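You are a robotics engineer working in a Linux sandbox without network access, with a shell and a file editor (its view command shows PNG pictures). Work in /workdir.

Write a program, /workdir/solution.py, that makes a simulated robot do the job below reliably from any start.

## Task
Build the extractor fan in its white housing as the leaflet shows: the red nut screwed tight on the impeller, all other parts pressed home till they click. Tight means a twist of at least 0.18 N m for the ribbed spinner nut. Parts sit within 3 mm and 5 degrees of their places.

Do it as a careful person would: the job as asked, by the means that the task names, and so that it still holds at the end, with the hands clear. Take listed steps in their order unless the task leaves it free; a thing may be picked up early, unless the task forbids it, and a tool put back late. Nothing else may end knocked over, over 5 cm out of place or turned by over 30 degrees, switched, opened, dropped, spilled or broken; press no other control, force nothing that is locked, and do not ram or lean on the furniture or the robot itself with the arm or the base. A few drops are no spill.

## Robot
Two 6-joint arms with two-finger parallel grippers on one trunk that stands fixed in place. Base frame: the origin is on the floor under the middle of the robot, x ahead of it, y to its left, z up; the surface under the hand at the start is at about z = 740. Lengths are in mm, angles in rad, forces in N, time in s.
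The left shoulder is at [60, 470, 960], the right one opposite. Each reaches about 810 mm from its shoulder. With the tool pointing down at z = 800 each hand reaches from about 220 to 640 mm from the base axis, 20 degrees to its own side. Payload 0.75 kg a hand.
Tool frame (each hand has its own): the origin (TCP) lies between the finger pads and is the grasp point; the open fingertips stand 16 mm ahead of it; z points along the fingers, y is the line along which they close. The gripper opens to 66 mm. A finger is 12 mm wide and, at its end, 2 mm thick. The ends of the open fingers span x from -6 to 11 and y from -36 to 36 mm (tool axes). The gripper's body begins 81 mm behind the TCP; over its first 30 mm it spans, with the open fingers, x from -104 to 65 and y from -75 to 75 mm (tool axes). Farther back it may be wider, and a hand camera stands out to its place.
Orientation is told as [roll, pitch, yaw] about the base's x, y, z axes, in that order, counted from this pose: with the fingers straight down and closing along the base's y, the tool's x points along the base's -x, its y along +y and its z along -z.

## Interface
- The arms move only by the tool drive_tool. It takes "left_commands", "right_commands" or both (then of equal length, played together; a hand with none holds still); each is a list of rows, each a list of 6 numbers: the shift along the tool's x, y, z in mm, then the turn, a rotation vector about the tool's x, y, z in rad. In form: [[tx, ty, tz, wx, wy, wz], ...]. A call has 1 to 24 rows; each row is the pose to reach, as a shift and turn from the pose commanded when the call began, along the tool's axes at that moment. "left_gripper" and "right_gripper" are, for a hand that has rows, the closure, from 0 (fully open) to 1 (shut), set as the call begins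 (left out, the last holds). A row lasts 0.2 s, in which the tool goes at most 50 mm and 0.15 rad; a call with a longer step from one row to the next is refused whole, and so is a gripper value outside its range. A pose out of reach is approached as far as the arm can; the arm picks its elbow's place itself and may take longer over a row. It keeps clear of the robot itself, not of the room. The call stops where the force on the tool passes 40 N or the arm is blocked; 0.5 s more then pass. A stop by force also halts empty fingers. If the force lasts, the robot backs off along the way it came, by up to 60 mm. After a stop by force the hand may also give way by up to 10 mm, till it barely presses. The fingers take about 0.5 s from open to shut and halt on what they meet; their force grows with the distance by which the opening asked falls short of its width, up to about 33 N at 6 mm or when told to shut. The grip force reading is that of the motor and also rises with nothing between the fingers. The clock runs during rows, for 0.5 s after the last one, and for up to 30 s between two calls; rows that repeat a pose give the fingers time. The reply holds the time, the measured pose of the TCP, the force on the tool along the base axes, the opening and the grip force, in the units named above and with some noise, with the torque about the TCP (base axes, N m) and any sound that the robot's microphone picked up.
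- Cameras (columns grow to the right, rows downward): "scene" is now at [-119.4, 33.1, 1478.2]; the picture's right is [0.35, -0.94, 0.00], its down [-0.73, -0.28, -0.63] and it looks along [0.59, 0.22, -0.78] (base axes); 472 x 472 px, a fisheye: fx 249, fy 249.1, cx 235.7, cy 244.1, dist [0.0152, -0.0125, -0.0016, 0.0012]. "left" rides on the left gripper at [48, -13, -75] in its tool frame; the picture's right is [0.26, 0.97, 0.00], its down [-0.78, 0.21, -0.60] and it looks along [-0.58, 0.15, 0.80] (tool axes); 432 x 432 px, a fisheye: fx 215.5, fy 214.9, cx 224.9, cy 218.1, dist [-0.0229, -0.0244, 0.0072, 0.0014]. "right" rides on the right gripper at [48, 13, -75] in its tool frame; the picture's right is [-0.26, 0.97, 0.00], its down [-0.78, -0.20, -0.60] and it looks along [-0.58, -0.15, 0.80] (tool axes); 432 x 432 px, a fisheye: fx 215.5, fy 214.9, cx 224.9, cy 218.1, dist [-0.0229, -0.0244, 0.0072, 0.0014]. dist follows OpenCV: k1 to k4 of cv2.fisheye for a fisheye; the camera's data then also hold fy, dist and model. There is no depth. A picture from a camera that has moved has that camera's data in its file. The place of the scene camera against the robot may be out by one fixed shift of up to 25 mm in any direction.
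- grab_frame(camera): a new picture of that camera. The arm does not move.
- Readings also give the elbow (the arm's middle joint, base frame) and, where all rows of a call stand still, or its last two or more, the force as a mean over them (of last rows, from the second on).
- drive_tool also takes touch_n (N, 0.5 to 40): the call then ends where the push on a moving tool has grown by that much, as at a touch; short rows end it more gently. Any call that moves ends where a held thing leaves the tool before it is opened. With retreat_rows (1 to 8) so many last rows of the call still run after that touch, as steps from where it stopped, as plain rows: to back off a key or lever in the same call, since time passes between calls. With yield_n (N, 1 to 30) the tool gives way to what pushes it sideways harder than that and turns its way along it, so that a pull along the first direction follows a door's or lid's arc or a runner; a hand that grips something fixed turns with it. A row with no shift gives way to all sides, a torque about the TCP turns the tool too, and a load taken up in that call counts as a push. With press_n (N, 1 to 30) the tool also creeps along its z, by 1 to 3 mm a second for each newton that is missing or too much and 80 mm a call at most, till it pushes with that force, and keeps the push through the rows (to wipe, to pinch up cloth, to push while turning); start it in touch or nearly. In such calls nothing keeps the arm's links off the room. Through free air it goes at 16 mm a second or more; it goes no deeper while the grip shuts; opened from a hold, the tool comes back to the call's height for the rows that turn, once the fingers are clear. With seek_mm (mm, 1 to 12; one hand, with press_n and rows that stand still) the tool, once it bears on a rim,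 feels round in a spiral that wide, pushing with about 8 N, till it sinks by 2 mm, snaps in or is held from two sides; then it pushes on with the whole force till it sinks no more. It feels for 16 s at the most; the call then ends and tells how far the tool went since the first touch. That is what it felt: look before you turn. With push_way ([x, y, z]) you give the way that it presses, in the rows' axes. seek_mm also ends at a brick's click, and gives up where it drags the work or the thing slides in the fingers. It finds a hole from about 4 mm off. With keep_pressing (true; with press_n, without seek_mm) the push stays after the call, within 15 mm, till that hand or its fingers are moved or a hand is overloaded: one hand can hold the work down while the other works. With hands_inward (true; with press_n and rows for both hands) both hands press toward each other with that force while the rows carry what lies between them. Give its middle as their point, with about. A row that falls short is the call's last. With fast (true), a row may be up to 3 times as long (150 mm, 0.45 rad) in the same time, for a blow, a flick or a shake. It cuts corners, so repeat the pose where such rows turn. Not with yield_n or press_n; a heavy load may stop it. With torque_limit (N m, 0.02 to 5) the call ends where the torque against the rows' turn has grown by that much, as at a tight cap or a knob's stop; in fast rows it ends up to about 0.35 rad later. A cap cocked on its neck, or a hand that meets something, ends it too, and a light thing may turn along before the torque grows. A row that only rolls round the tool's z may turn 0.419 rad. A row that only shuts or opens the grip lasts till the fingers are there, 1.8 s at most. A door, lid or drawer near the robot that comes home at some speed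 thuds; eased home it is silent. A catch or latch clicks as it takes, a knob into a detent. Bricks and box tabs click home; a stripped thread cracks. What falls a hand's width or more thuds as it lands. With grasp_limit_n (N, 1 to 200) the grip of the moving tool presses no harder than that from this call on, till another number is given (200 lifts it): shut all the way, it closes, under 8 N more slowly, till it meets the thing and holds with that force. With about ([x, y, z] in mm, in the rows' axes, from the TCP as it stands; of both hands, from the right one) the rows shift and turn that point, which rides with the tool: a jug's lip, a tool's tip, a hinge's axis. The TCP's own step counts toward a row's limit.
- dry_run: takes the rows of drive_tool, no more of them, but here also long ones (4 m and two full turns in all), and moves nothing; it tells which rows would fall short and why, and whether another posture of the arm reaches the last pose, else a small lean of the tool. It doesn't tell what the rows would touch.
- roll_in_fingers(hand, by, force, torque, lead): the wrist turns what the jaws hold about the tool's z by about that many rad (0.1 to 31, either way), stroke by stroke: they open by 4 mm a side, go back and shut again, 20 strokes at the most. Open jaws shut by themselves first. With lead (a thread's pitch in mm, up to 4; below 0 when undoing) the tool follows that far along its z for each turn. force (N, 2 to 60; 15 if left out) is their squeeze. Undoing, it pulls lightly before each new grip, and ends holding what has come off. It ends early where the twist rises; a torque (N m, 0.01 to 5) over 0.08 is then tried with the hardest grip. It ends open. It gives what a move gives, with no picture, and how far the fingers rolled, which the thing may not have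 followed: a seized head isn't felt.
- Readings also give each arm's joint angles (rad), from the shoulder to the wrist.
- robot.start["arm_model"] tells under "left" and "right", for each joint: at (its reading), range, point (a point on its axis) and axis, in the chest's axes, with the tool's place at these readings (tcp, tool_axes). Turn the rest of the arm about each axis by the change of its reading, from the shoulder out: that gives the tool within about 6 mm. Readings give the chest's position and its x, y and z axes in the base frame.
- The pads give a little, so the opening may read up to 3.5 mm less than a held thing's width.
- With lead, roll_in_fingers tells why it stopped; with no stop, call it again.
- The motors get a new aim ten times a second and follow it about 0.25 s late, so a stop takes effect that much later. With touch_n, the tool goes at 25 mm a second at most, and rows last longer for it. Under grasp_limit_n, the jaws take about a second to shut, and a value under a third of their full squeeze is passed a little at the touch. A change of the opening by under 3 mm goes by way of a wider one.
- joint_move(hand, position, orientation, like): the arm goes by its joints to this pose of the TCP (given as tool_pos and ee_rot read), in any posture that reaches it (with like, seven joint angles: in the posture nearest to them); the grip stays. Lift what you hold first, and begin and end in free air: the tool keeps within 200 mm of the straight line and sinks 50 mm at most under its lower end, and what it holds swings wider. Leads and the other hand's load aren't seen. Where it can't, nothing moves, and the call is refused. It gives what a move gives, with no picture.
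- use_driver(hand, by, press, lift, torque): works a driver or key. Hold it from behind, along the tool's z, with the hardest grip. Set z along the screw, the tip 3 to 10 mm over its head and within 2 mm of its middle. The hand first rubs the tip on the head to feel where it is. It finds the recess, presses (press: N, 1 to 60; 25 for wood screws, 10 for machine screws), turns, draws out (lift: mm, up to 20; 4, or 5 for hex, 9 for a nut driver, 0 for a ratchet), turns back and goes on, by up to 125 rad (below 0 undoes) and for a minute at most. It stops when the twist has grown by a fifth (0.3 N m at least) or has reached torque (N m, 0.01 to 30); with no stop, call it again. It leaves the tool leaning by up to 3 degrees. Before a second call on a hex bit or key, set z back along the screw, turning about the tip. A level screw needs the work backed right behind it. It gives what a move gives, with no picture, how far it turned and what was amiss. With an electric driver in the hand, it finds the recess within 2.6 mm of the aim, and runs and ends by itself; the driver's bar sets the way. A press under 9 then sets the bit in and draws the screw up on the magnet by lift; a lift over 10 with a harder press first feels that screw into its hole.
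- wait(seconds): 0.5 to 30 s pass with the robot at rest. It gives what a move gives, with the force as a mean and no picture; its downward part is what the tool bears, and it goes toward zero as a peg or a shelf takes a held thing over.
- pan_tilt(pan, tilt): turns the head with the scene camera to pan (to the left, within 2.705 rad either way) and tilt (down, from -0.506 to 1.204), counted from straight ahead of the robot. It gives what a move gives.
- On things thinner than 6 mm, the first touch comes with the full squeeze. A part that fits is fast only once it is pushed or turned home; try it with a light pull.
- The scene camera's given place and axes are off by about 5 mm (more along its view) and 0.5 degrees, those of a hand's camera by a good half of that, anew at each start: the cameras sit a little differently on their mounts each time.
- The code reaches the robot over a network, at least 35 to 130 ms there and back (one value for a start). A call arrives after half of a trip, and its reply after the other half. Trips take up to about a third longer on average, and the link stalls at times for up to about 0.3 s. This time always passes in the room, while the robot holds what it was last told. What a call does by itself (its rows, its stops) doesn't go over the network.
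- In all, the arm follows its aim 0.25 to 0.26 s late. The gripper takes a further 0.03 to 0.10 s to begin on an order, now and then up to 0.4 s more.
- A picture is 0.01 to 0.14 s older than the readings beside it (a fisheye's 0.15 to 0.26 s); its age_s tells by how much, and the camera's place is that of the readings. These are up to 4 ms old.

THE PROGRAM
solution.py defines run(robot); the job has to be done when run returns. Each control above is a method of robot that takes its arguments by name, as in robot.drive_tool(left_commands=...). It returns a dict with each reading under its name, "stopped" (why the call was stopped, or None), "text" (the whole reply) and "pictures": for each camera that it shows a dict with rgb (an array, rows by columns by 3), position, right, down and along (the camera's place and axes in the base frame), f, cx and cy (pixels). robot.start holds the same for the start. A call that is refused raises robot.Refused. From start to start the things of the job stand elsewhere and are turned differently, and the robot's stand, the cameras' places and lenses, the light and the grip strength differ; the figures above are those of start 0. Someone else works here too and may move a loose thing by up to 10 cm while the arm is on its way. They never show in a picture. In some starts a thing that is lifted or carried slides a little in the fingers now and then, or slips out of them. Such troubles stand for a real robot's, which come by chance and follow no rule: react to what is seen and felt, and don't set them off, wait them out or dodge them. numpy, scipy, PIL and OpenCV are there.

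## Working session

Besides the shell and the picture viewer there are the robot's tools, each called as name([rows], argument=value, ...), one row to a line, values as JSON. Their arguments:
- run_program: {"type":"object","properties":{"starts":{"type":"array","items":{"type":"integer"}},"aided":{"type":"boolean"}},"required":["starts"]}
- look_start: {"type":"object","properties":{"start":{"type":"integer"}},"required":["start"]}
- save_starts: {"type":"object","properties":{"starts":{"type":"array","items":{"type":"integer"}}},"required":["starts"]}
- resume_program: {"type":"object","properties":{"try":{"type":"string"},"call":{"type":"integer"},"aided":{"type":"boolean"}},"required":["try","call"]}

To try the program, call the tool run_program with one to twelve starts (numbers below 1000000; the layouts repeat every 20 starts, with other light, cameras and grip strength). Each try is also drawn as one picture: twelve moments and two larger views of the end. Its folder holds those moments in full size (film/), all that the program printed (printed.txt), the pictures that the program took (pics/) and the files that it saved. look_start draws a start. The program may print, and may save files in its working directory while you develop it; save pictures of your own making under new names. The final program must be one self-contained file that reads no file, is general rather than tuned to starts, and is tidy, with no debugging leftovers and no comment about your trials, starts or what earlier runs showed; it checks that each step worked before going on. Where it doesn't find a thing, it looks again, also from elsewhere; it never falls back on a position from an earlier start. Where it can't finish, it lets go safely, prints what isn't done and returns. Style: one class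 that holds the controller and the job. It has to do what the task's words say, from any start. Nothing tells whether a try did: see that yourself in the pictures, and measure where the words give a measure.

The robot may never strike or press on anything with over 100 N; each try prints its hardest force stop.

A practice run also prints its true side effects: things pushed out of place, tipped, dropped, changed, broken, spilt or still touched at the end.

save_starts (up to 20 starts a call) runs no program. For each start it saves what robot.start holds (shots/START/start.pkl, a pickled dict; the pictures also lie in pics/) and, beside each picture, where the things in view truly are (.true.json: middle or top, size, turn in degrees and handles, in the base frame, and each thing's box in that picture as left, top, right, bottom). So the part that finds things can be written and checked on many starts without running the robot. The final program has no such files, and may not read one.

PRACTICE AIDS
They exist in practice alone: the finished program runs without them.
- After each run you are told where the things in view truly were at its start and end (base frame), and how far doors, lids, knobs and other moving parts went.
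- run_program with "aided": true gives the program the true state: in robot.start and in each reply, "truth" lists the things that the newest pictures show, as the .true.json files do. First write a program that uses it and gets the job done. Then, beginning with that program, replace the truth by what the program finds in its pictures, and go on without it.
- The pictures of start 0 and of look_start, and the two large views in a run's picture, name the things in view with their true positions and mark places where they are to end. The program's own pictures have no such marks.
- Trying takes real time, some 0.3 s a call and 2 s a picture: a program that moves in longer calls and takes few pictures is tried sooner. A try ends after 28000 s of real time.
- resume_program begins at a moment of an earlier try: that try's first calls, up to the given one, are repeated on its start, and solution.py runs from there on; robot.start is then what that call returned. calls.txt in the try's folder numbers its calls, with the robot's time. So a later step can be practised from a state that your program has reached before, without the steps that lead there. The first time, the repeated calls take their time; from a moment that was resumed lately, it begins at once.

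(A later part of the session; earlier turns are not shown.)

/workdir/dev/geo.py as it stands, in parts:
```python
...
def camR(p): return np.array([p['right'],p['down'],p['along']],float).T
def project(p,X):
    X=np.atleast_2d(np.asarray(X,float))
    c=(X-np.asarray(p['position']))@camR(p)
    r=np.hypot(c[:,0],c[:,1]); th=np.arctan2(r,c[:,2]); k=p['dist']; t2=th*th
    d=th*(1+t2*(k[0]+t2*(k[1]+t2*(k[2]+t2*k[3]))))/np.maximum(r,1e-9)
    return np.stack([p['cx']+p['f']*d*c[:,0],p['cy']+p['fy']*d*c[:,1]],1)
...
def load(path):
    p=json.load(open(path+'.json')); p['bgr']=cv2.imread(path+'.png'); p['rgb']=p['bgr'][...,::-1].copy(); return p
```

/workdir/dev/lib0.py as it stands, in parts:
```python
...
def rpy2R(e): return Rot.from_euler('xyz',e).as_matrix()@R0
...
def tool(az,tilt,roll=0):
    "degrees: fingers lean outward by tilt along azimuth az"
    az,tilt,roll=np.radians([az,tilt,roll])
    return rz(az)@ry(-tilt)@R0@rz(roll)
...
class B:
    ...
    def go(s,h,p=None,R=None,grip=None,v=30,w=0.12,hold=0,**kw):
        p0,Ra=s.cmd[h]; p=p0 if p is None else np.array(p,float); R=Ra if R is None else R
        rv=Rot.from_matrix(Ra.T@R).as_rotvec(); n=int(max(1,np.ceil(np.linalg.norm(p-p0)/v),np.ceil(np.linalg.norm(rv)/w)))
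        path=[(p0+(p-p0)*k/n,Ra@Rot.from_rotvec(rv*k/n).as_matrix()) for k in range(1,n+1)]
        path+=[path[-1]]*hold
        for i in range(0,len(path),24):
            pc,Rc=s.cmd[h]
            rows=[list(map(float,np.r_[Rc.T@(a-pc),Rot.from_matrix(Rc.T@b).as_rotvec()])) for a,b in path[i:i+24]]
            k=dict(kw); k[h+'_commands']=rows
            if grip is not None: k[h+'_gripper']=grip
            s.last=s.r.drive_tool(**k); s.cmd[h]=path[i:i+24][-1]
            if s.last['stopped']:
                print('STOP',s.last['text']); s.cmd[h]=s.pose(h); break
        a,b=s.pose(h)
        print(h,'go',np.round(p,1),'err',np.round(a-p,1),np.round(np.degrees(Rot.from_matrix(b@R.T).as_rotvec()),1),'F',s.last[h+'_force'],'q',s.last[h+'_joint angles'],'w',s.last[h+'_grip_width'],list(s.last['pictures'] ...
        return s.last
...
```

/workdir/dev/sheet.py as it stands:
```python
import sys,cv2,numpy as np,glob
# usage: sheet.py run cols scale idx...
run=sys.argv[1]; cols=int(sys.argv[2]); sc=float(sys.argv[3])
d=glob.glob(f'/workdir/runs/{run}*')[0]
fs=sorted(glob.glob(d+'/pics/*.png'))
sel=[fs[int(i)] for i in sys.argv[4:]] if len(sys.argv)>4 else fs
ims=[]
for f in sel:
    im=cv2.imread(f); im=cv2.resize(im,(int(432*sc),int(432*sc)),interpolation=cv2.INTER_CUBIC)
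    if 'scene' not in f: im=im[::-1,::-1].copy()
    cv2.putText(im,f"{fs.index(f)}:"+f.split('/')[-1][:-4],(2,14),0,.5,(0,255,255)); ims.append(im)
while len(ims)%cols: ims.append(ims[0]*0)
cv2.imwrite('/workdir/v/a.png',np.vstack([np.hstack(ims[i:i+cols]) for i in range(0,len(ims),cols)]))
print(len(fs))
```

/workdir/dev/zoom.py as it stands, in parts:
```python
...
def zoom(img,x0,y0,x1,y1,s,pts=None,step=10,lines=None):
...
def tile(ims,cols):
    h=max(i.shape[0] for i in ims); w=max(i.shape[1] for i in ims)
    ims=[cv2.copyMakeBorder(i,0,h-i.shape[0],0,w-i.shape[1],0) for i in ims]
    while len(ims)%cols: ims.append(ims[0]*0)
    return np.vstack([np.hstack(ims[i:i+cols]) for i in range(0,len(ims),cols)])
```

```bash
cd /workdir; ls runs; grep -c STOP runs/*/printed.txt; python3 dev/sheet.py 004 3 1.1 55 56 57 58 63 64
```

```text
002_start1
003_start0
004_start0
004_start1
004_start2
runs/003_start0/printed.txt:0
runs/004_start0/printed.txt:0
runs/004_start1/printed.txt:0
runs/004_start2/printed.txt:0
65
```

View /workdir/v/a.png

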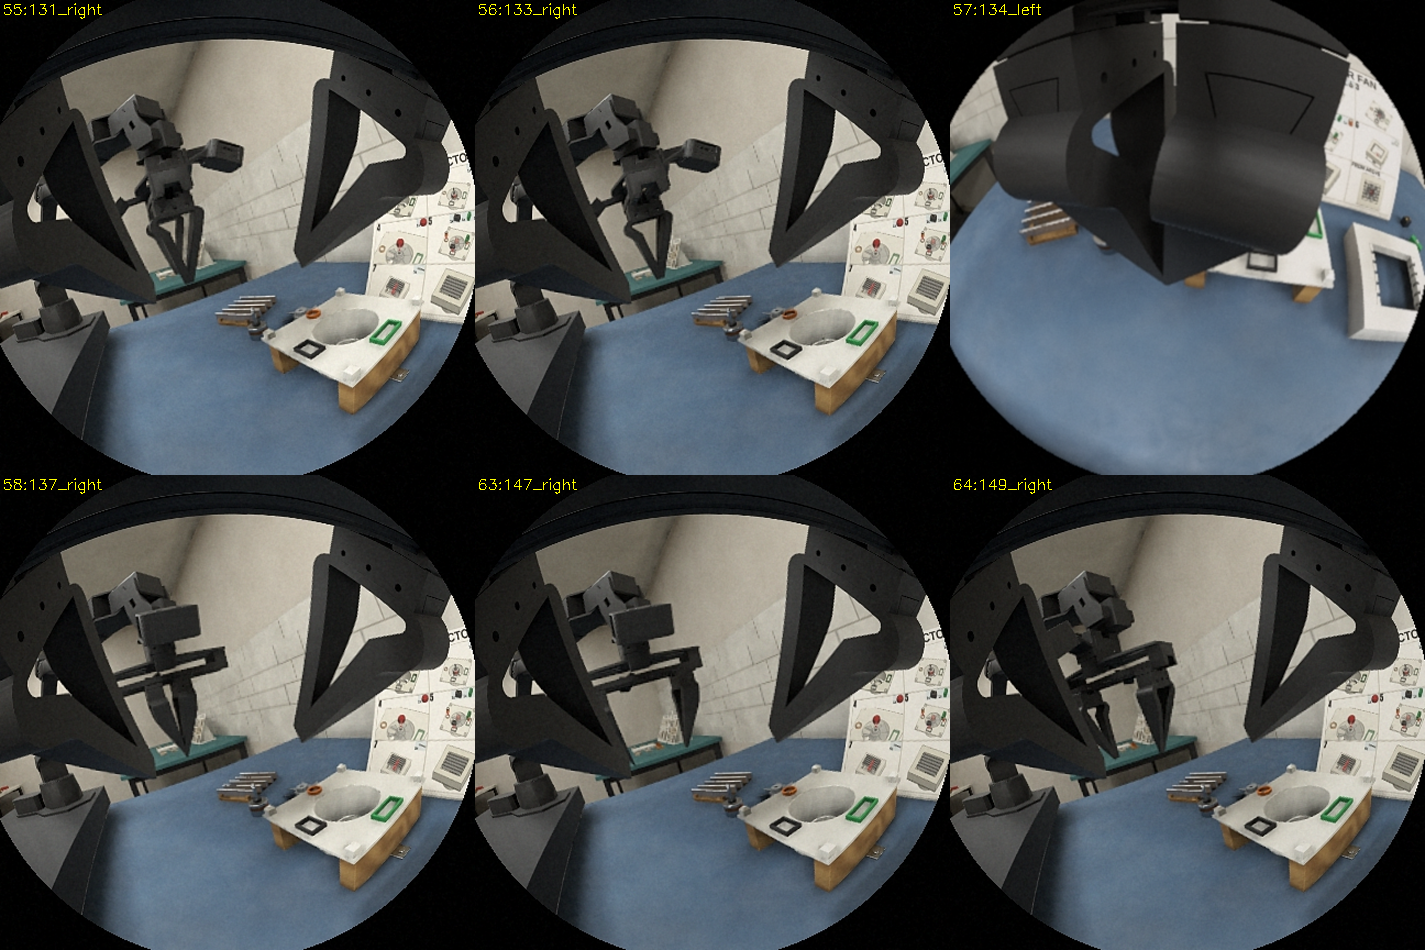

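```bash
cd /workdir; cat > dev/t1.py <<'E'
import sys; sys.path.insert(0,'dev')
from geo import *; from zoom import *
exec(open('dev/lib0.py').read())
log=pickle.load(open('runs/004_start0/log.pkl','rb'))
ims=[]
for i,ax in ((53,0),(55,1),(60,1)):
    L=log[i]; p=L['pictures']['right']; t=np.array(L['left_tool_pos']); R=rpy2R(L['left_ee_rot'])
    s=3; a=np.arange(-120,100,1/s); z=np.arange(-170,70,1/s); A,Z=np.meshgrid(a,z)
    P=t+A[...,None]*R[:,ax]+Z[...,None]*R[:,2]
    uv=project(p,P.reshape(-1,3)).reshape(*A.shape,2).astype(np.float32)
    o=cv2.remap(p['rgb'][...,::-1].copy(),uv[...,0],uv[...,1],cv2.INTER_CUBIC)
    o=(255*(o/255.)**0.6).astype(np.uint8)
    for x in range(-100,101,20): cv2.line(o,((x+120)*s,0),((x+120)*s,900),(0,255,255),1); cv2.putText(o,str(x),((x+120)*s,12),0,.4,(0,0,255))
    for x in range(-160,61,20): cv2.line(o,(0,(x+170)*s),(900,(x+170)*s),(0,255,255),1); cv2.putText(o,str(x),(0,(x+170)*s),0,.4,(0,0,255))
    ims.append(o)
cv2.imwrite('v/a.png',tile(ims[:2],2))
E
python3 dev/t1.py
```

```text
Traceback (most recent call last):
  File "/workdir/dev/t1.py", line 7, in <module>
    L=log[i]; p=L['pictures']['right']; t=np.array(L['left_tool_pos']); R=rpy2R(L['left_ee_rot'])
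                                                   ~^^^^^^^^^^^^^^^^^
KeyError: 'left_tool_pos'
```

View /workdir/v/a.png

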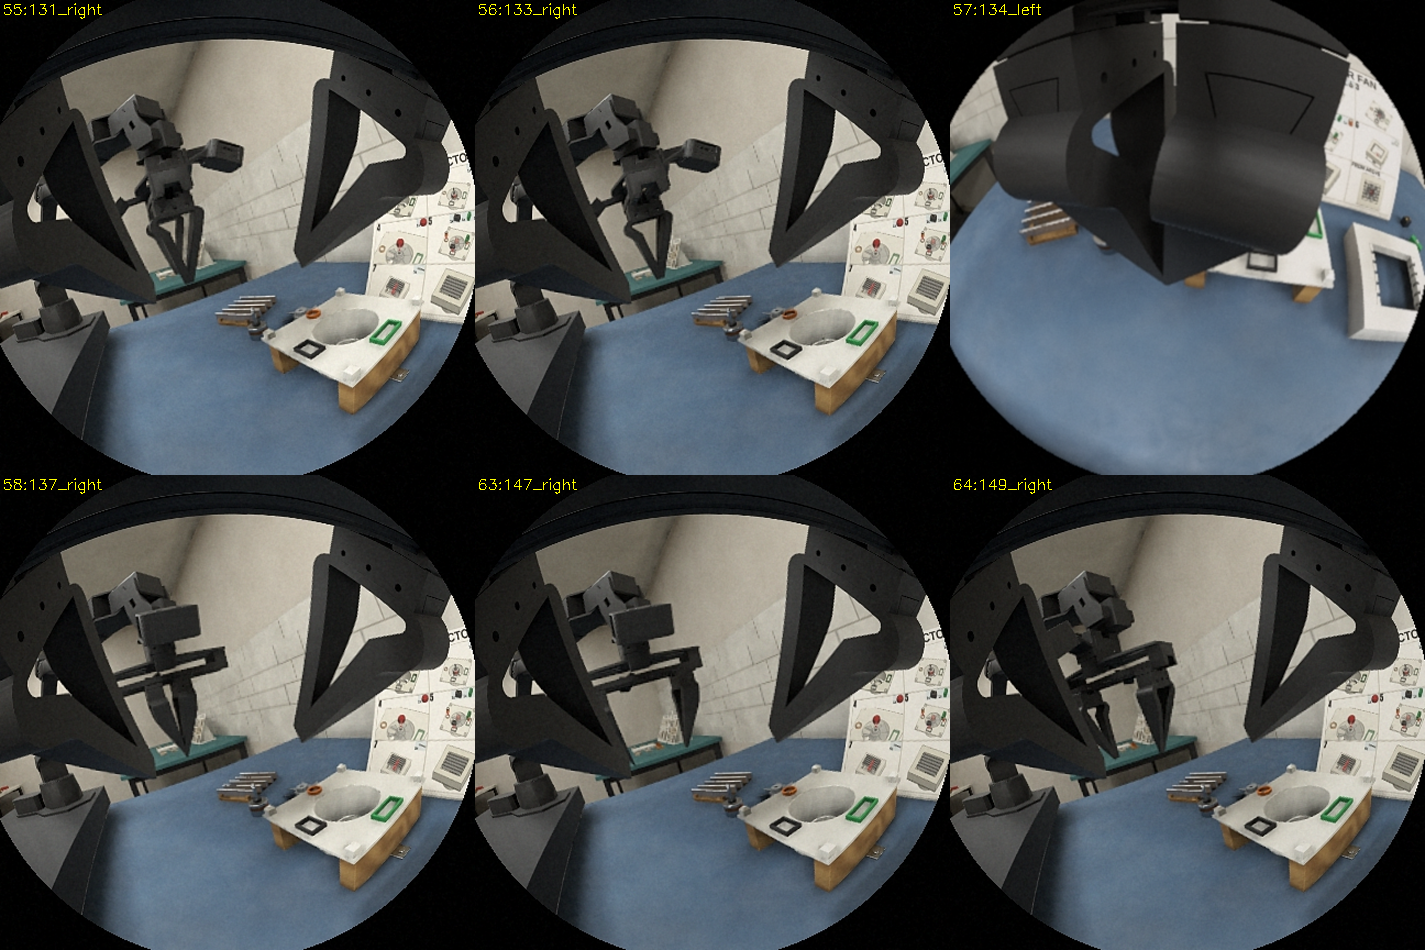

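```bash
cd /workdir; rm -f v/*.png; cat > dev/t1.py <<'E'
import sys; sys.path.insert(0,'dev')
from geo import *; from zoom import *
exec(open('dev/lib0.py').read())
log=pickle.load(open('runs/004_start0/log.pkl','rb'))
print(log[0].keys(), log[0]['text'])
for s in range(0,20,3):
    st=pickle.load(open(f'shots/{s}/start.pkl','rb'))
    for h in ('left','right'):
        p=st['pictures'][h]; R=rpy2R(st[h+'_ee_rot']); print(s,h,np.round(R.T@(p['position']-st[h+'_tool_pos']),1),np.round(Rot.from_matrix(R.T@camR(p)).as_rotvec(),4),p['f'],p['fy'],p['cx'],p['cy'],p['dist'])
ims=[]
for i,ax,t,R in ((53,0,[398.8,60.3,952.9],tool(0,0)),(55,1,[400,59,952.2],tool(-90,0))):
    L=log[i]; p=L['pictures']['right']
    s=3; a=np.arange(-120,100,1/s); z=np.arange(-170,70,1/s); A,Z=np.meshgrid(a,z)
    P=t+A[...,None]*R[:,ax]+Z[...,None]*R[:,2]
    uv=project(p,P.reshape(-1,3)).reshape(*A.shape,2).astype(np.float32)
    o=cv2.remap(p['rgb'][...,::-1].copy(),uv[...,0],uv[...,1],cv2.INTER_CUBIC)
    o=(255*(o/255.)**0.6).astype(np.uint8)
    for x in range(-100,101,20): cv2.line(o,((x+120)*s,0),((x+120)*s,900),(0,255,255),1); cv2.putText(o,str(x),((x+120)*s,12),0,.4,(0,0,255))
    for x in range(-160,61,20): cv2.line(o,(0,(x+170)*s),(900,(x+170)*s),(0,255,255),1); cv2.putText(o,str(x),(0,(x+170)*s),0,.4,(0,0,255))
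    ims.append(o)
cv2.imwrite('v/a.png',tile(ims[:2],2))
E
python3 dev/t1.py
```

```text
dict_keys(['stopped', 'text', 'taken', 'pictures', 'cmd']) taken
0 left [ 48.2 -11.4 -74.4] [-0.5444 -0.4186  1.2642] 215.5 214.9 224.9 218.1 [-0.0229 -0.0244  0.0072  0.0014]
0 right [ 47.4  12.9 -76. ] [-0.4493 -0.5826  1.7592] 215.5 214.9 224.9 218.1 [-0.0229 -0.0244  0.0072  0.0014]
3 left [ 48.2 -13.8 -74.4] [-0.5441 -0.42    1.2651] 215.5 214.9 224.9 218.1 [-0.0229 -0.0244  0.0072  0.0014]
3 right [ 49.3  12.6 -75.9] [-0.4489 -0.5819  1.7603] 215.5 214.9 224.9 218.1 [-0.0229 -0.0244  0.0072  0.0014]
6 left [ 49.4 -13.3 -74.5] [-0.5446 -0.4173  1.2644] 215.5 214.9 224.9 218.1 [-0.0229 -0.0244  0.0072  0.0014]
6 right [ 48.7  13.4 -76. ] [-0.4472 -0.5809  1.7593] 215.5 214.9 224.9 218.1 [-0.0229 -0.0244  0.0072  0.0014]
9 left [ 48.1 -11.8 -74.3] [-0.5433 -0.4184  1.263 ] 215.5 214.9 224.9 218.1 [-0.0229 -0.0244  0.0072  0.0014]
9 right [ 47.2  12.8 -75.9] [-0.4454 -0.5824  1.7597] 215.5 214.9 224.9 218.1 [-0.0229 -0.0244  0.0072  0.0014]
12 left [ 47.7 -13.4 -74.4] [-0.5443 -0.4187  1.2651] 215.5 214.9 224.9 218.1 [-0.0229 -0.0244  0.0072  0.0014]
12 right [ 49.3  12.  -75.6] [-0.4498 -0.5831  1.7615] 215.5 214.9 224.9 218.1 [-0.0229 -0.0244  0.0072  0.0014]
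15 left [ 47.5 -12.4 -74.2] [-0.545  -0.4192  1.2655] 215.5 214.9 224.9 218.1 [-0.0229 -0.0244  0.0072  0.0014]
15 right [ 48.1  12.  -75.4] [-0.449  -0.5838  1.7604] 215.5 214.9 224.9 218.1 [-0.0229 -0.0244  0.0072  0.0014]
18 left [ 47.  -13.2 -74.1] [-0.5438 -0.4183  1.2633] 215.5 214.9 224.9 218.1 [-0.0229 -0.0244  0.0072  0.0014]
18 right [ 48.5  11.6 -76.2] [-0.4483 -0.5831  1.7584] 215.5 214.9 224.9 218.1 [-0.0229 -0.0244  0.0072  0.0014]
```

View /workdir/v/a.png

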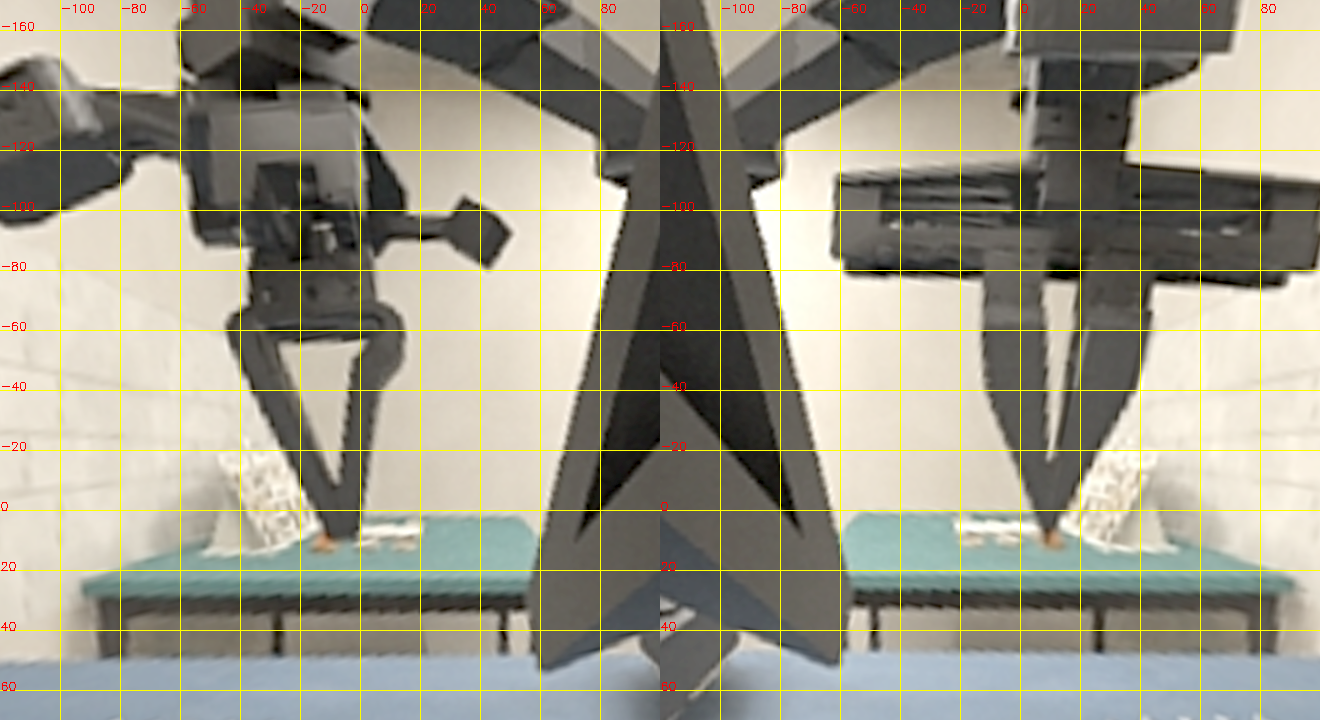

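```bash
cd /workdir; cat > dev/vis.py <<'E'
import numpy as np, cv2
from scipy.spatial.transform import Rotation as Rot

def rotvec(v): return cv2.Rodrigues(np.asarray(v,float))[0]
def pose(R=np.eye(3),p=(0,0,0)):
    T=np.eye(4); T[:3,:3]=R; T[:3,3]=p; return T
def inv(T): return pose(T[:3,:3].T,-T[:3,:3].T@T[:3,3])
def apply(T,X): return np.asarray(X,float)@T[:3,:3].T+T[:3,3]
def step(d): return pose(rotvec(d[3:]),d[:3])
def unstep(T): return np.r_[T[:3,3],Rot.from_matrix(T[:3,:3]).as_rotvec()]
def circle(r,c=(0,0),n=36):
    a=np.arange(n)*2*np.pi/n; return np.c_[c[0]+r*np.cos(a),c[1]+r*np.sin(a)]
def rect(a,b,c=(0,0)): return np.array([[a,-b],[a,b],[-a,b],[-a,-b]],float)+c

class Pic:
    def __init__(s,d):
        s.img=np.asarray(d['rgb'],np.float32); s.f=np.array([d['f'],d['fy']]); s.c=np.array([d['cx'],d['cy']]); s.k=np.array(d['dist'])
        s.told=pose(np.array([d['right'],d['down'],d['along']],float).T,d['position'])
        u,_,v=np.linalg.svd(s.told[:3,:3]); s.told[:3,:3]=u@v
        s.T=s.told.copy()
    def pix(s,c):
        r=np.hypot(c[...,0],c[...,1]); th=np.arctan2(r,c[...,2]); k=s.k; t2=th*th
        d=th*(1+t2*(k[0]+t2*(k[1]+t2*(k[2]+t2*k[3]))))/np.maximum(r,1e-9)
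        return s.c+s.f*d[...,None]*c[...,:2]
    def project(s,X): return s.pix(apply(inv(s.T),X))
    def sample(s,uv,img=None):
        uv=uv.astype(np.float32)
        return cv2.remap(s.img if img is None else img,uv[...,0],uv[...,1],cv2.INTER_LINEAR)

class Solid:
    "convex, stacked outlines"
    def __init__(s,rings,T=None):
        V=np.array([np.c_[p,np.full(len(p),z)] for z,p in rings],float)
        if T is not None: V=apply(T,V)
        s.V=V; W=np.roll(V,-1,1)
        n=np.cross(W[1:]-V[:-1],V[1:]-W[:-1]); n/=np.linalg.norm(n,axis=2,keepdims=True)
        up=np.array([0,0,1.]) if T is None else T[:3,2]; K=V.shape[1]
        s.n=np.concatenate([np.tile(-up,(1,K,1)),n,np.tile(up,(1,K,1))])
        s.d=(s.n*np.concatenate([V[:1],V[:-1],V[-1:]])).sum(2)
        s.A=np.concatenate([V.reshape(-1,3),V[:-1].reshape(-1,3)]); s.B=np.concatenate([W.reshape(-1,3),V[1:].reshape(-1,3)])
        idx=np.arange(s.d.size).reshape(s.d.shape)
        s.f1=np.r_[idx[:-1].ravel(),idx[1:-1].ravel()]; s.f2=np.r_[idx[1:].ravel(),np.roll(idx[1:-1],1,1).ravel()]
        s.n=s.n.reshape(-1,3); s.d=s.d.ravel()
    def outline(s,eye):
        front=s.n@eye>s.d; m=front[s.f1]!=front[s.f2]
        return s.A[m],s.B[m],s.n[s.f1[m]]+s.n[s.f2[m]]
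    def hides(s,eye,X,margin=0.):
        a=s.n@eye-s.d-margin; b=X@s.n.T-s.d-margin
        with np.errstate(divide='ignore',invalid='ignore'): t=a/(a-b)
        lo=np.where((a>0)&(b<=0),t,0).max(1); hi=np.where((a<=0)&(b>0),t,1).min(1)
        return (lo<hi)&~((a>0)&(b>0)).any(1)
def loop(poly,z):
    A=np.c_[poly,np.full(len(poly),z)]; B=np.roll(A,-1,0); d=B-A
    return A,B,np.c_[d[:,1],-d[:,0],0*d[:,0]]
E
cat > dev/ba.py <<'E'
import sys,pickle; sys.path.insert(0,'/workdir/dev')
from vis import *; from zoom import *
P0=dict(a=95,rb=50,yo=75,ro=14.5,ho=7,yg=75,gx=25,gy=13,hg=7,xb=75,bx=14,by=19,hb=7,th=4,cr=25,cz=-45,px=83,pw=6,bias=0.,oi=10.5,gxi=21,gyi=9,bxi=10,byi=15)
def housing(P):
    return dict(o=Solid([(0,circle(P['ro'],(0,P['yo']))),(P['ho'],circle(P['ro'],(0,P['yo'])))]),
      g=Solid([(0,rect(P['gx'],P['gy'],(0,-P['yg']))),(P['hg'],rect(P['gx'],P['gy'],(0,-P['yg'])))]),
      b=Solid([(0,rect(P['bx'],P['by'],(-P['xb'],0))),(P['hb'],rect(P['bx'],P['by'],(-P['xb'],0)))]),
      p=Solid([(-P['th'],rect(P['a'],P['a'])),(0,rect(P['a'],P['a']))]))
def edges(P,eye):
    S=housing(P); E=[]
    for k in 'ogb': E.append((k,S[k].outline(eye),(0,0,-1.)))
    E.append(('p',S['p'].outline(eye),(1.,0,-.3)))
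    E.append(('r',loop(circle(P['rb'],n=72),0),(-.33,-.33,-.33)))
    return E
def finger(w,sg):
    rings=[(z,rect((x1-x0)/2,(y1-y0)/2,((x0+x1)/2,sg*(w/2+(y0+y1)/2)))) for z,x0,x1,y0,y1 in [(-90,-32,32,0,30),(-45,-32,32,0,30),(17,-7,10,0,3)]]
    return Solid(rings)
def samples(pic,E,spacing=4):
    out=[]
    for gi,(k,(A,B,N),w) in enumerate(E):
        L=np.linalg.norm(pic.project(A)-pic.project(B),axis=1); cum=np.r_[0,np.cumsum(L)]
        t=np.arange(spacing/2,cum[-1],spacing); i=np.searchsorted(cum,t)-1; f=(t-cum[i])/L[i]
        out.append((np.full(len(i),gi),i,f))
    return [np.concatenate(x) for x in zip(*out)]
def points(E,g,i,f):
    X=np.zeros((len(g),3)); D=X.copy(); N=X.copy(); W=X.copy()
    for gi,(k,(A,B,NN),w) in enumerate(E):
        m=g==gi; X[m]=A[i[m]]+(B-A)[i[m]]*f[m,None]; D[m]=(B-A)[i[m]]; N[m]=NN[i[m]]; W[m]=w
    return X,D,N,W
def normals(pic,X,D,N):
    uv=pic.project(X); t=pic.project(X+0.01*D/np.linalg.norm(D,axis=1,keepdims=True))-uv; t/=np.linalg.norm(t,axis=1,keepdims=True)
    n=np.c_[t[:,1],-t[:,0]]; o=pic.project(X+0.01*N/np.linalg.norm(N,axis=1,keepdims=True))-uv
    return uv,n*np.sign((n*o).sum(1))[:,None]
def search(pic,uv,n,W,R):
    s=np.arange(-R-1,R+1.01,.5); t=np.c_[n[:,1],-n[:,0]]
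    pr=sum(pic.sample(uv[:,None]+s[None,:,None]*n[:,None]+k*t[:,None]) for k in (-1,0,1))/3
    pr=(pr*W[:,None]).sum(2); g=(pr[:,:-2]-pr[:,2:]); s=s[1:-1]
    j=np.argmax((g*np.exp(-.5*(s/R)**2))[:,1:-1],1)+1; r=np.arange(len(g))
    a,b,c=g[r,j-1],g[r,j],g[r,j+1]
    off=s[j]+.5*np.clip(.5*(a-c)/np.minimum(a-2*b+c,-1e-6),-1,1)
    return off,b
def visible(pic,X,tool,w,S):
    uv=pic.project(X); m=(np.linalg.norm(uv-pic.c,axis=1)<212)&(uv>4).all(1)&(uv<427).all(1)
    Xt=apply(inv(tool),X); e=apply(inv(tool),pic.T[:3,3])
    for sg in (1,-1): m&=~finger(w,sg).hides(e,Xt,2.5)
    for k in 'ogb': m&=~S[k].hides(pic.T[:3,3],X,-.3)
    return m
MOUNT={'left':pose(rotvec([-0.5442,-0.4187,1.2644]),[48,-12.8,-74.4]),'right':pose(rotvec([-0.4484,-0.5826,1.7598]),[48.2,12.6,-75.9])}
def prep(pic,h,P):
    E=edges(P,pic.T[:3,3]); g,i,f=samples(pic,E); X,D,N,W=points(E,g,i,f)
    m=visible(pic,X,pic.T@inv(MOUNT[h]),66,housing(P))
    uv,n=normals(pic,X[m],D[m],N[m]); return (g[m],i[m],f[m]),X[m],uv,n,W[m]
def coarse(pic,h,P,R=40):
    gif,X,uv,n,W=prep(pic,h,P)
    im=cv2.GaussianBlur(pic.img,(0,0),2.5); gx=cv2.Sobel(im,-1,1,0)/8; gy=cv2.Sobel(im,-1,0,1)/8
    d=np.stack(np.meshgrid(np.arange(-R,R+1,2),np.arange(-R,R+1,2)),-1).reshape(-1,2); best=(-1,)
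    wt=np.where(gif[0]<3,1,.3); c=np.average(uv,0,wt)
    for a in (-.08,-.04,0,.04,.08):
      for sc in (.93,1,1.07):
        M=np.array([[np.cos(a),-np.sin(a)],[np.sin(a),np.cos(a)]]); u=(uv-c)@M.T*sc+c
        q=u[:,None]+d[None]
        r=-((pic.sample(q,gx)*W[:,None]).sum(2)*n[:,:1]+(pic.sample(q,gy)*W[:,None]).sum(2)*n[:,1:])
        s=wt@np.clip(r,-4,10); j=s.argmax()
        if s[j]>best[0]: best=(s[j],u+d[j])
    T0=pic.T
    for _ in range(4):
        c=apply(inv(pic.T),X); u=pic.pix(c); J=np.stack([(pic.pix(apply(inv(step(e)),c))-u).ravel()/e.sum() for e in np.eye(6)*1e-4],1)
        Pr=np.diag([1/.5**2]*3+[1/.005**2]*3)
        pic.T=pic.T@step(np.linalg.solve(J.T@J+Pr,J.T@(best[1]-u).ravel()-Pr@unstep(inv(T0)@pic.T)))
def measure(pic,h,P,R):
    gif,X,uv,n,W=prep(pic,h,P); off,st=search(pic,uv,n,W,R)
    w=np.clip(st/25,0,1)*(st>5); return gif,X,uv+n*off[:,None],n,w
def refine(pic,h,P,Rs=(10,7,5,3,2,2)):
    for R in Rs:
        gif,X,tg,n,w=measure(pic,h,P,R)
        for _ in range(3):
            c=apply(inv(pic.T),X); u=pic.pix(c); r=((tg-u)*n).sum(1)-P['bias']
            J=np.stack([((pic.pix(apply(inv(step(e)),c))-u)*n).sum(1)/e.sum() for e in np.eye(6)*1e-4],1)
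            ww=w/(1+(r/(R/4))**2); H=J.T@(J*ww[:,None])
            pic.T=pic.T@step(np.linalg.solve(H+np.diag([.01]*3+[100]*3),J.T@(ww*r)))
    pic.H=H; pic.q=(np.mean((abs(r)<1)&(w>0)),np.sqrt(np.average(r*r,weights=ww)),len(r))
def load(run):
    out=[]
    for L in pickle.load(open(f'/workdir/runs/{run}/log.pkl','rb')):
        if 'cmd' in L:
            h=L['cmd'][0]; p=Pic(L['pictures'][h]); p.h=h; p.cmd=L['cmd']; out.append(p)
    return out
def show(pic,P,s=2):
    gif,X,uv,n,W=prep(pic,pic.h,P); x0,y0=np.maximum(uv.min(0).astype(int)-10,0); x1,y1=uv.max(0).astype(int)+10
    return zoom(pic.img[...,::-1].astype(np.uint8),x0,y0,x1,y1,s,[(uv,(255,0,255))])
if __name__=='__main__':
    H=pose(p=[600,0,808]); al={}
    for run in ['004_start0','004_start1','004_start2']:
        pics=load(run)
        for p in pics:
            p.T=inv(H)@p.told; coarse(p,p.h,P0); refine(p,p.h,P0)
        print(run,np.round([p.q[0] for p in pics],2)); al[run]=pics
    pickle.dump({k:[(p.T,p.q) for p in v] for k,v in al.items()},open('dev/ba0.pkl','wb'))
    cv2.imwrite('v/a.png',tile([show(p,P0,2) for p in al['004_start0'][2:52:9]],3))
E
rm -f v/*; time python3 dev/ba.py
```

```text
004_start0 [0.71 0.65 0.63 0.55 0.69 0.73 0.73 0.69 0.68 0.74 0.59 0.76 0.68 0.74
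 0.6  0.55 0.71 0.57 0.75 0.66 0.66 0.68 0.62 0.81 0.65 0.59 0.69 0.59
 0.58 0.68 0.64 0.66 0.65 0.69 0.68 0.69 0.7  0.73 0.64 0.71 0.64 0.76
 0.75 0.62 0.65 0.75 0.72 0.67 0.64 0.65 0.63 0.73]
004_start1 [0.72 0.62 0.72 0.59 0.66 0.63 0.62 0.62 0.64 0.69 0.64 0.8  0.63 0.68
 0.6  0.61 0.68 0.61 0.68 0.64 0.58 0.66 0.64 0.67 0.61 0.66 0.72 0.62
 0.6  0.71 0.66 0.68 0.65 0.71 0.74 0.73 0.66 0.72 0.64 0.67 0.67 0.77
 0.75 0.66 0.68 0.75 0.69 0.63 0.63 0.64 0.71 0.68]
004_start2 [0.7  0.57 0.64 0.6  0.65 0.63 0.54 0.6  0.59 0.64 0.66 0.67 0.72 0.81
 0.6  0.57 0.66 0.6  0.77 0.51 0.67 0.61 0.61 0.77 0.6  0.62 0.73 0.59
 0.48 0.61 0.62 0.65 0.6  0.66 0.63 0.7  0.66 0.68 0.61 0.68 0.54 0.77
 0.66 0.59 0.59 0.68 0.65 0.66 0.65 0.64 0.58 0.67]
real	0m41.614s
user	0m44.078s
sys	0m1.899s
```

View /workdir/v/a.png

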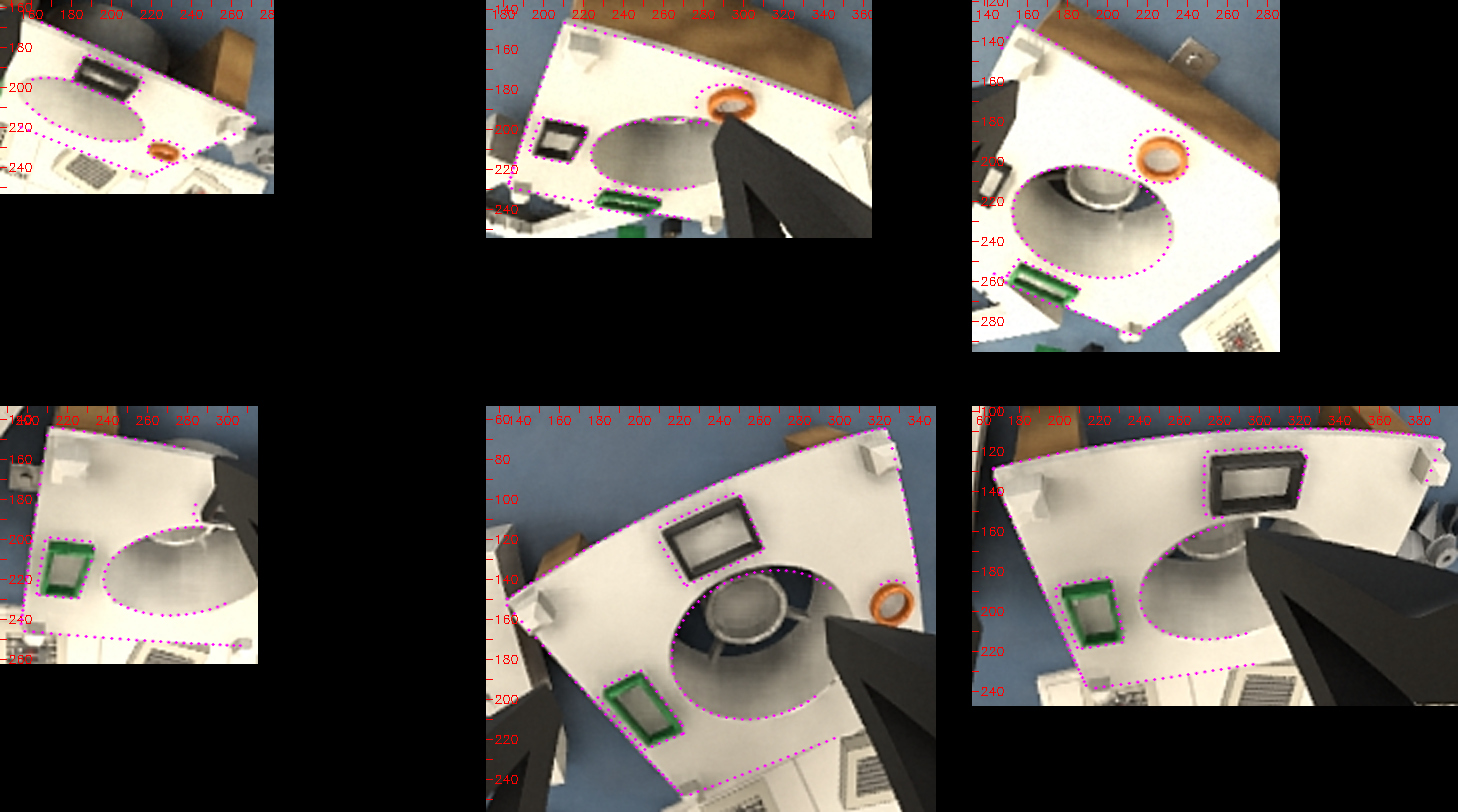

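```bash
cd /workdir; cat > dev/ba2.py <<'E'
from ba import *
al={r:load(r) for r in ['004_start0','004_start1','004_start2']}
S=pickle.load(open('dev/ba0.pkl','rb')); pics=[]
for r in al:
    for p,(T,q) in zip(al[r],S[r]): p.T=T; pics.append(p)
P=dict(P0); keys='rb yo ro ho yg gx gy hg xb bx by hb th bias'.split()
import ba
for it,R in enumerate([5,4,3,2.5,2,2]):
    HH=np.eye(len(keys))*.1; bb=np.zeros(len(keys))
    for p in pics:
        refine(p,p.h,P,(R,)); gif,X,tg,n,w=measure(p,p.h,P,R)
        c=apply(inv(p.T),X); u=p.pix(c); r=((tg-u)*n).sum(1)-P['bias']
        J=np.stack([((p.pix(apply(inv(step(e)),c))-u)*n).sum(1)/e.sum() for e in np.eye(6)*1e-4],1)
        K=[]
        for k in keys:
            if k=='bias': K.append(np.ones(len(r))); continue
            Q=dict(P); Q[k]+=1e-5
            X2=points(edges(Q,p.T[:3,3]),*gif)[0]; K.append(((p.project(X2)-u)*n).sum(1)/1e-5)
        K=np.array(K).T; ww=w/(1+(r/(R/4))**2)
        if abs(K).max()>100: continue
        A=J.T@(J*ww[:,None]); Bm=J.T@(K*ww[:,None]); Ai=np.linalg.inv(A)
        HH+=K.T@(K*ww[:,None])-Bm.T@Ai@Bm; bb+=K.T@(ww*r)-Bm.T@Ai@(J.T@(ww*r))
    d=np.linalg.solve(HH,bb)
    for k,v in zip(keys,d): P[k]+=v
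    print({k:round(float(P[k]),2) for k in keys},np.mean([p.q[:2] for p in pics],0))
for p in pics: refine(p,p.h,P,(2,2))
pickle.dump((P,{k:[(p.h,p.told,p.T,p.H,p.cmd) for p in v] for k,v in al.items()}),open('dev/ba1.pkl','wb'))
cv2.imwrite('v/a.png',tile([show(p,P,3) for p in al['004_start0'][20:52:9]],2))
E
rm -f v/*; time python3 dev/ba2.py
```

```text
{'rb': 51.16, 'yo': 73.85, 'ro': 12.75, 'ho': 6.82, 'yg': 73.56, 'gx': 23.87, 'gy': 11.74, 'hg': 7.04, 'xb': 73.28, 'bx': 12.56, 'by': 17.82, 'hb': 7.32, 'th': 2.19, 'bias': -0.36} [0.64606888 0.76144238]
{'rb': 51.45, 'yo': 73.68, 'ro': 12.62, 'ho': 6.61, 'yg': 73.51, 'gx': 23.94, 'gy': 11.78, 'hg': 6.83, 'xb': 73.29, 'bx': 12.66, 'by': 17.85, 'hb': 7.17, 'th': 2.29, 'bias': -0.42} [0.84415944 0.41681251]
{'rb': 51.53, 'yo': 73.64, 'ro': 12.57, 'ho': 6.61, 'yg': 73.5, 'gx': 23.96, 'gy': 11.78, 'hg': 6.8, 'xb': 73.33, 'bx': 12.68, 'by': 17.86, 'hb': 7.13, 'th': 2.41, 'bias': -0.43} [0.85253183 0.35027638]
{'rb': 51.56, 'yo': 73.62, 'ro': 12.53, 'ho': 6.64, 'yg': 73.52, 'gx': 23.98, 'gy': 11.78, 'hg': 6.77, 'xb': 73.37, 'bx': 12.69, 'by': 17.86, 'hb': 7.11, 'th': 2.49, 'bias': -0.43} [0.85242821 0.32183038]
{'rb': 51.58, 'yo': 73.61, 'ro': 12.5, 'ho': 6.68, 'yg': 73.54, 'gx': 23.99, 'gy': 11.77, 'hg': 6.75, 'xb': 73.41, 'bx': 12.69, 'by': 17.85, 'hb': 7.08, 'th': 2.56, 'bias': -0.42} [0.85140173 0.29266332]
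{'rb': 51.6, 'yo': 73.61, 'ro': 12.47, 'ho': 6.69, 'yg': 73.56, 'gx': 24.0, 'gy': 11.76, 'hg': 6.72, 'xb': 73.44, 'bx': 12.69, 'by': 17.85, 'hb': 7.07, 'th': 2.61, 'bias': -0.41} [0.85161256 0.29055073]
real	0m14.513s
user	0m14.206s
sys	0m0.358s
```

```bash
cd /workdir; cat > dev/kin.py <<'E'
import numpy as np
from vis import *
SH={'left':np.array([60,470,960.]),'right':np.array([60,-470,960.])}
def rz(a): return rotvec([0,0,a])
def ry(a): return rotvec([0,a,0])
def rx(a): return rotvec([a,0,0])
TIP=ry(np.pi/2)@rz(0)
def fk(h,q,full=False):
    "q: az, shoulder, elbow, roll, pitch, spin"
    R=rz(q[0]); o=SH[h]; ax=[R[:,2],R[:,1]]; pt=[o,o]
    R=R@ry(q[1]); o=o+R@[60,0,300]; ax.append(R[:,1]); pt.append(o)
    R=R@ry(q[2]-np.pi/2); o=o+R@[300,0,0]; ax.append(R[:,0]); pt.append(o)
    R=R@rx(q[3]); ax.append(R[:,1]); pt.append(o)
    R=R@ry(q[4]); ax.append(R[:,0]); pt.append(o)
    R=R@rx(q[5]); T=pose(R@TIP,o+200*R[:,0])
    return (T,np.array(ax),np.array(pt)) if full else T
def ik(h,T):
    w=T[:3,3]-200*T[:3,2]-SH[h]
    az=np.arctan2(w[1],w[0]); r=np.hypot(w[0],w[1]); L1=np.hypot(60,300);L2=300; d=min(np.hypot(r,w[2]),L1+L2-1e-6)
    a=np.arccos((L1*L1+d*d-L2*L2)/(2*L1*d)); b=np.arccos((L2*L2+d*d-L1*L1)/(2*L2*d)); e=np.arctan2(w[2],r)
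    q2=np.arctan2(300,60)-(e+a); fe=e-b; q4=np.pi/2-fe-q2
    M=(rz(az)@ry(-fe)).T@T[:3,:3]@TIP.T
    return np.array([az,q2,q4,np.arctan2(M[1,0],-M[2,0]),np.arccos(M[0,0]),np.arctan2(M[0,1],M[0,2])])
def jac(h,q):
    T,ax,pt=fk(h,q,True); return np.vstack([np.cross(ax,T[:3,3]-pt).T,ax.T])
def gravity(h,q):
    "N m"
    T,ax,pt=fk(h,q,True)
    ms=[(1.0,(pt[1]+pt[2])/2+(pt[2]-pt[1])*.15,2),(0.9,pt[2]+(pt[3]-pt[2])*.55,3),(0.85,T[:3,3]-110*T[:3,2]-15*T[:3,0],6)]
    t=np.zeros(6)
    for m,c,n in ms: t[:n]+=(np.cross(c-pt,[0,0,-9.81*m])*ax).sum(1)[:n]/1000
    return t
E
cat > dev/cal.py <<'E'
from kin import *; from ba import MOUNT
import pickle
from scipy.optimize import least_squares
np.set_printoptions(precision=2,suppress=True,linewidth=200)
P,D=pickle.load(open('dev/ba1.pkl','rb'))
for run,V in D.items():
    qs=[ik(h,told@inv(MOUNT[h])) for h,told,T,H,c in V]
    assert np.allclose(fk(V[0][0],qs[0]),V[0][1]@inv(MOUNT[V[0][0]]),atol=1e-5)
    qc=[ik(h,pose(c[2],c[1])) for h,told,T,H,c in V]
    G=[gravity(v[0],q) for v,q in zip(V,qs)]
    def model(x,i,useg=1):
        h=V[i][0]; y=x[5:][(0 if h=='left' else 24):][:24]
        dq=y[:6]+y[6:12]*G[i]+y[18:24]*np.sign(qs[i]-qs[i-1])
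        return inv(pose(rz(x[3]),x[:3]+[600,0,808]))@fk(h,qs[i]+dq)@MOUNT[h]@step(y[12:18])
    pri=np.r_[[1e3]*3,1,1,np.tile([.1]*6+[.03]*6+[3]*3+[.01]*3+[.02]*6,2)]
    def err(x):
        out=[]
        for i,v in enumerate(V):
            T=v[2].copy(); T[:3,3]*=1+x[4]; out.append(unstep(inv(T)@model(x,i)))
        return np.array(out)
    Ls=[np.linalg.cholesky(np.linalg.inv(np.linalg.inv(v[3])*1+np.diag([.3**2]*3+[.001**2]*3))).T for v in V]
    f=lambda x: np.r_[np.concatenate([L@e for L,e in zip(Ls,err(x))]),x/pri]
    r=least_squares(f,np.zeros(53),x_scale=pri.clip(0,10),loss='soft_l1'); x=r.x; e=err(x)
    print(run,'H',x[:3]+[600,0,808],np.degrees(x[3]),'scale',1+x[4],'rms',e[:,:3].std(0),np.degrees(e[:,3:].std(0)),r.cost)
    for k in (5,29):
        y=x[k:k+24]; print('  off',np.degrees(y[:6]),'comp deg/Nm',np.degrees(y[6:12]),'\n    mount',y[12:15],np.degrees(y[15:18]),'lash',np.degrees(y[18:]))
print(np.array(G).mean(0),np.array(G).std(0))
E
cd /workdir; time PYTHONPATH=dev python3 dev/cal.py
```

```text
Traceback (most recent call last):
  File "/workdir/dev/cal.py", line 1, in <module>
    from kin import *; from ba import MOUNT
    ^^^^^^^^^^^^^^^^^
  File "/workdir/dev/kin.py", line 2, in <module>
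    from vis import *
  File "/workdir/dev/vis.py", line 1, in <module>
    import numpy as np, cv2
ModuleNotFoundError: No module named 'cv2'

real	0m0.073s
user	0m0.112s
sys	0m0.004s
```

```bash
cd /workdir; time python3 dev/cal.py
```

```text
004_start0 H [574.18   1.22 804.51] 0.2513331905818493 scale 0.9826974047919413 rms [1.63 1.58 1.24] [0.42 0.34 0.21] 147.1073615069298
  off [ 0.86 -0.48  1.7  -2.33  2.41  4.88] comp deg/Nm [ 0.    0.05 -0.51 -0.28  0.16  0.58] 
    mount [ 0.99 -1.38 -0.16] [ 0.07 -0.13 -0.08] lash [ 0.01 -0.    0.    0.02  0.01  0.  ]
  off [-0.    0.07  0.06  0.05  2.3  -1.94] comp deg/Nm [ 0.    0.01 -0.04 -0.27 -0.16 -0.03] 
    mount [-0.57 -0.89  3.81] [ 0.4  -0.18 -0.13] lash [-0.02 -0.01  0.01 -0.03 -0.01 -0.03]
004_start1 H [574.78  -0.54 806.22] -0.11464158327705551 scale 0.9815238692801646 rms [1.48 2.35 1.99] [0.66 0.31 0.18] 246.56038562571368
  off [-0.86  0.3   3.44  3.46  2.64  0.22] comp deg/Nm [ 0.    0.05 -1.11 -1.01  0.13  1.01] 
    mount [-2.44  0.51  1.1 ] [ 0.3  -0.12 -0.01] lash [-0.01  0.01  0.01 -0.    0.04 -0.01]
  off [-1.99 -0.5  -0.18  5.3   1.53 -0.14] comp deg/Nm [-0.   -0.    0.2  -0.11 -0.38  0.99] 
    mount [-0.84  2.01 -1.77] [0.1  0.11 0.12] lash [-0.01 -0.02  0.   -0.01  0.   -0.02]
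004_start2 H [580.17   3.12 804.99] 0.501997253017616 scale 0.9806438099264014 rms [1.66 1.15 1.  ] [0.26 0.38 0.21] 71.62364108804562
  off [ 1.61 -0.28  0.37 -2.69  1.93 -1.57] comp deg/Nm [ 0.    0.04 -0.12 -0.12  0.15  0.76] 
    mount [ 1.25 -0.59  0.83] [-0.1   0.18  0.07] lash [-0.01 -0.01  0.   -0.02 -0.   -0.04]
  off [-0.73 -0.26  0.07  2.63 -0.62  1.76] comp deg/Nm [0.   0.02 0.   0.22 0.08 0.82] 
    mount [-3.96  1.76  1.43] [0.55 0.07 0.18] lash [-0.01 -0.02 -0.02 -0.02 -0.02 -0.06]
[ 0.    9.5   4.08 -0.02  0.26 -0.  ] [0.   0.91 0.12 0.19 0.09 0.01]
real	0m22.512s
user	0m29.201s
sys	0m0.026s
```

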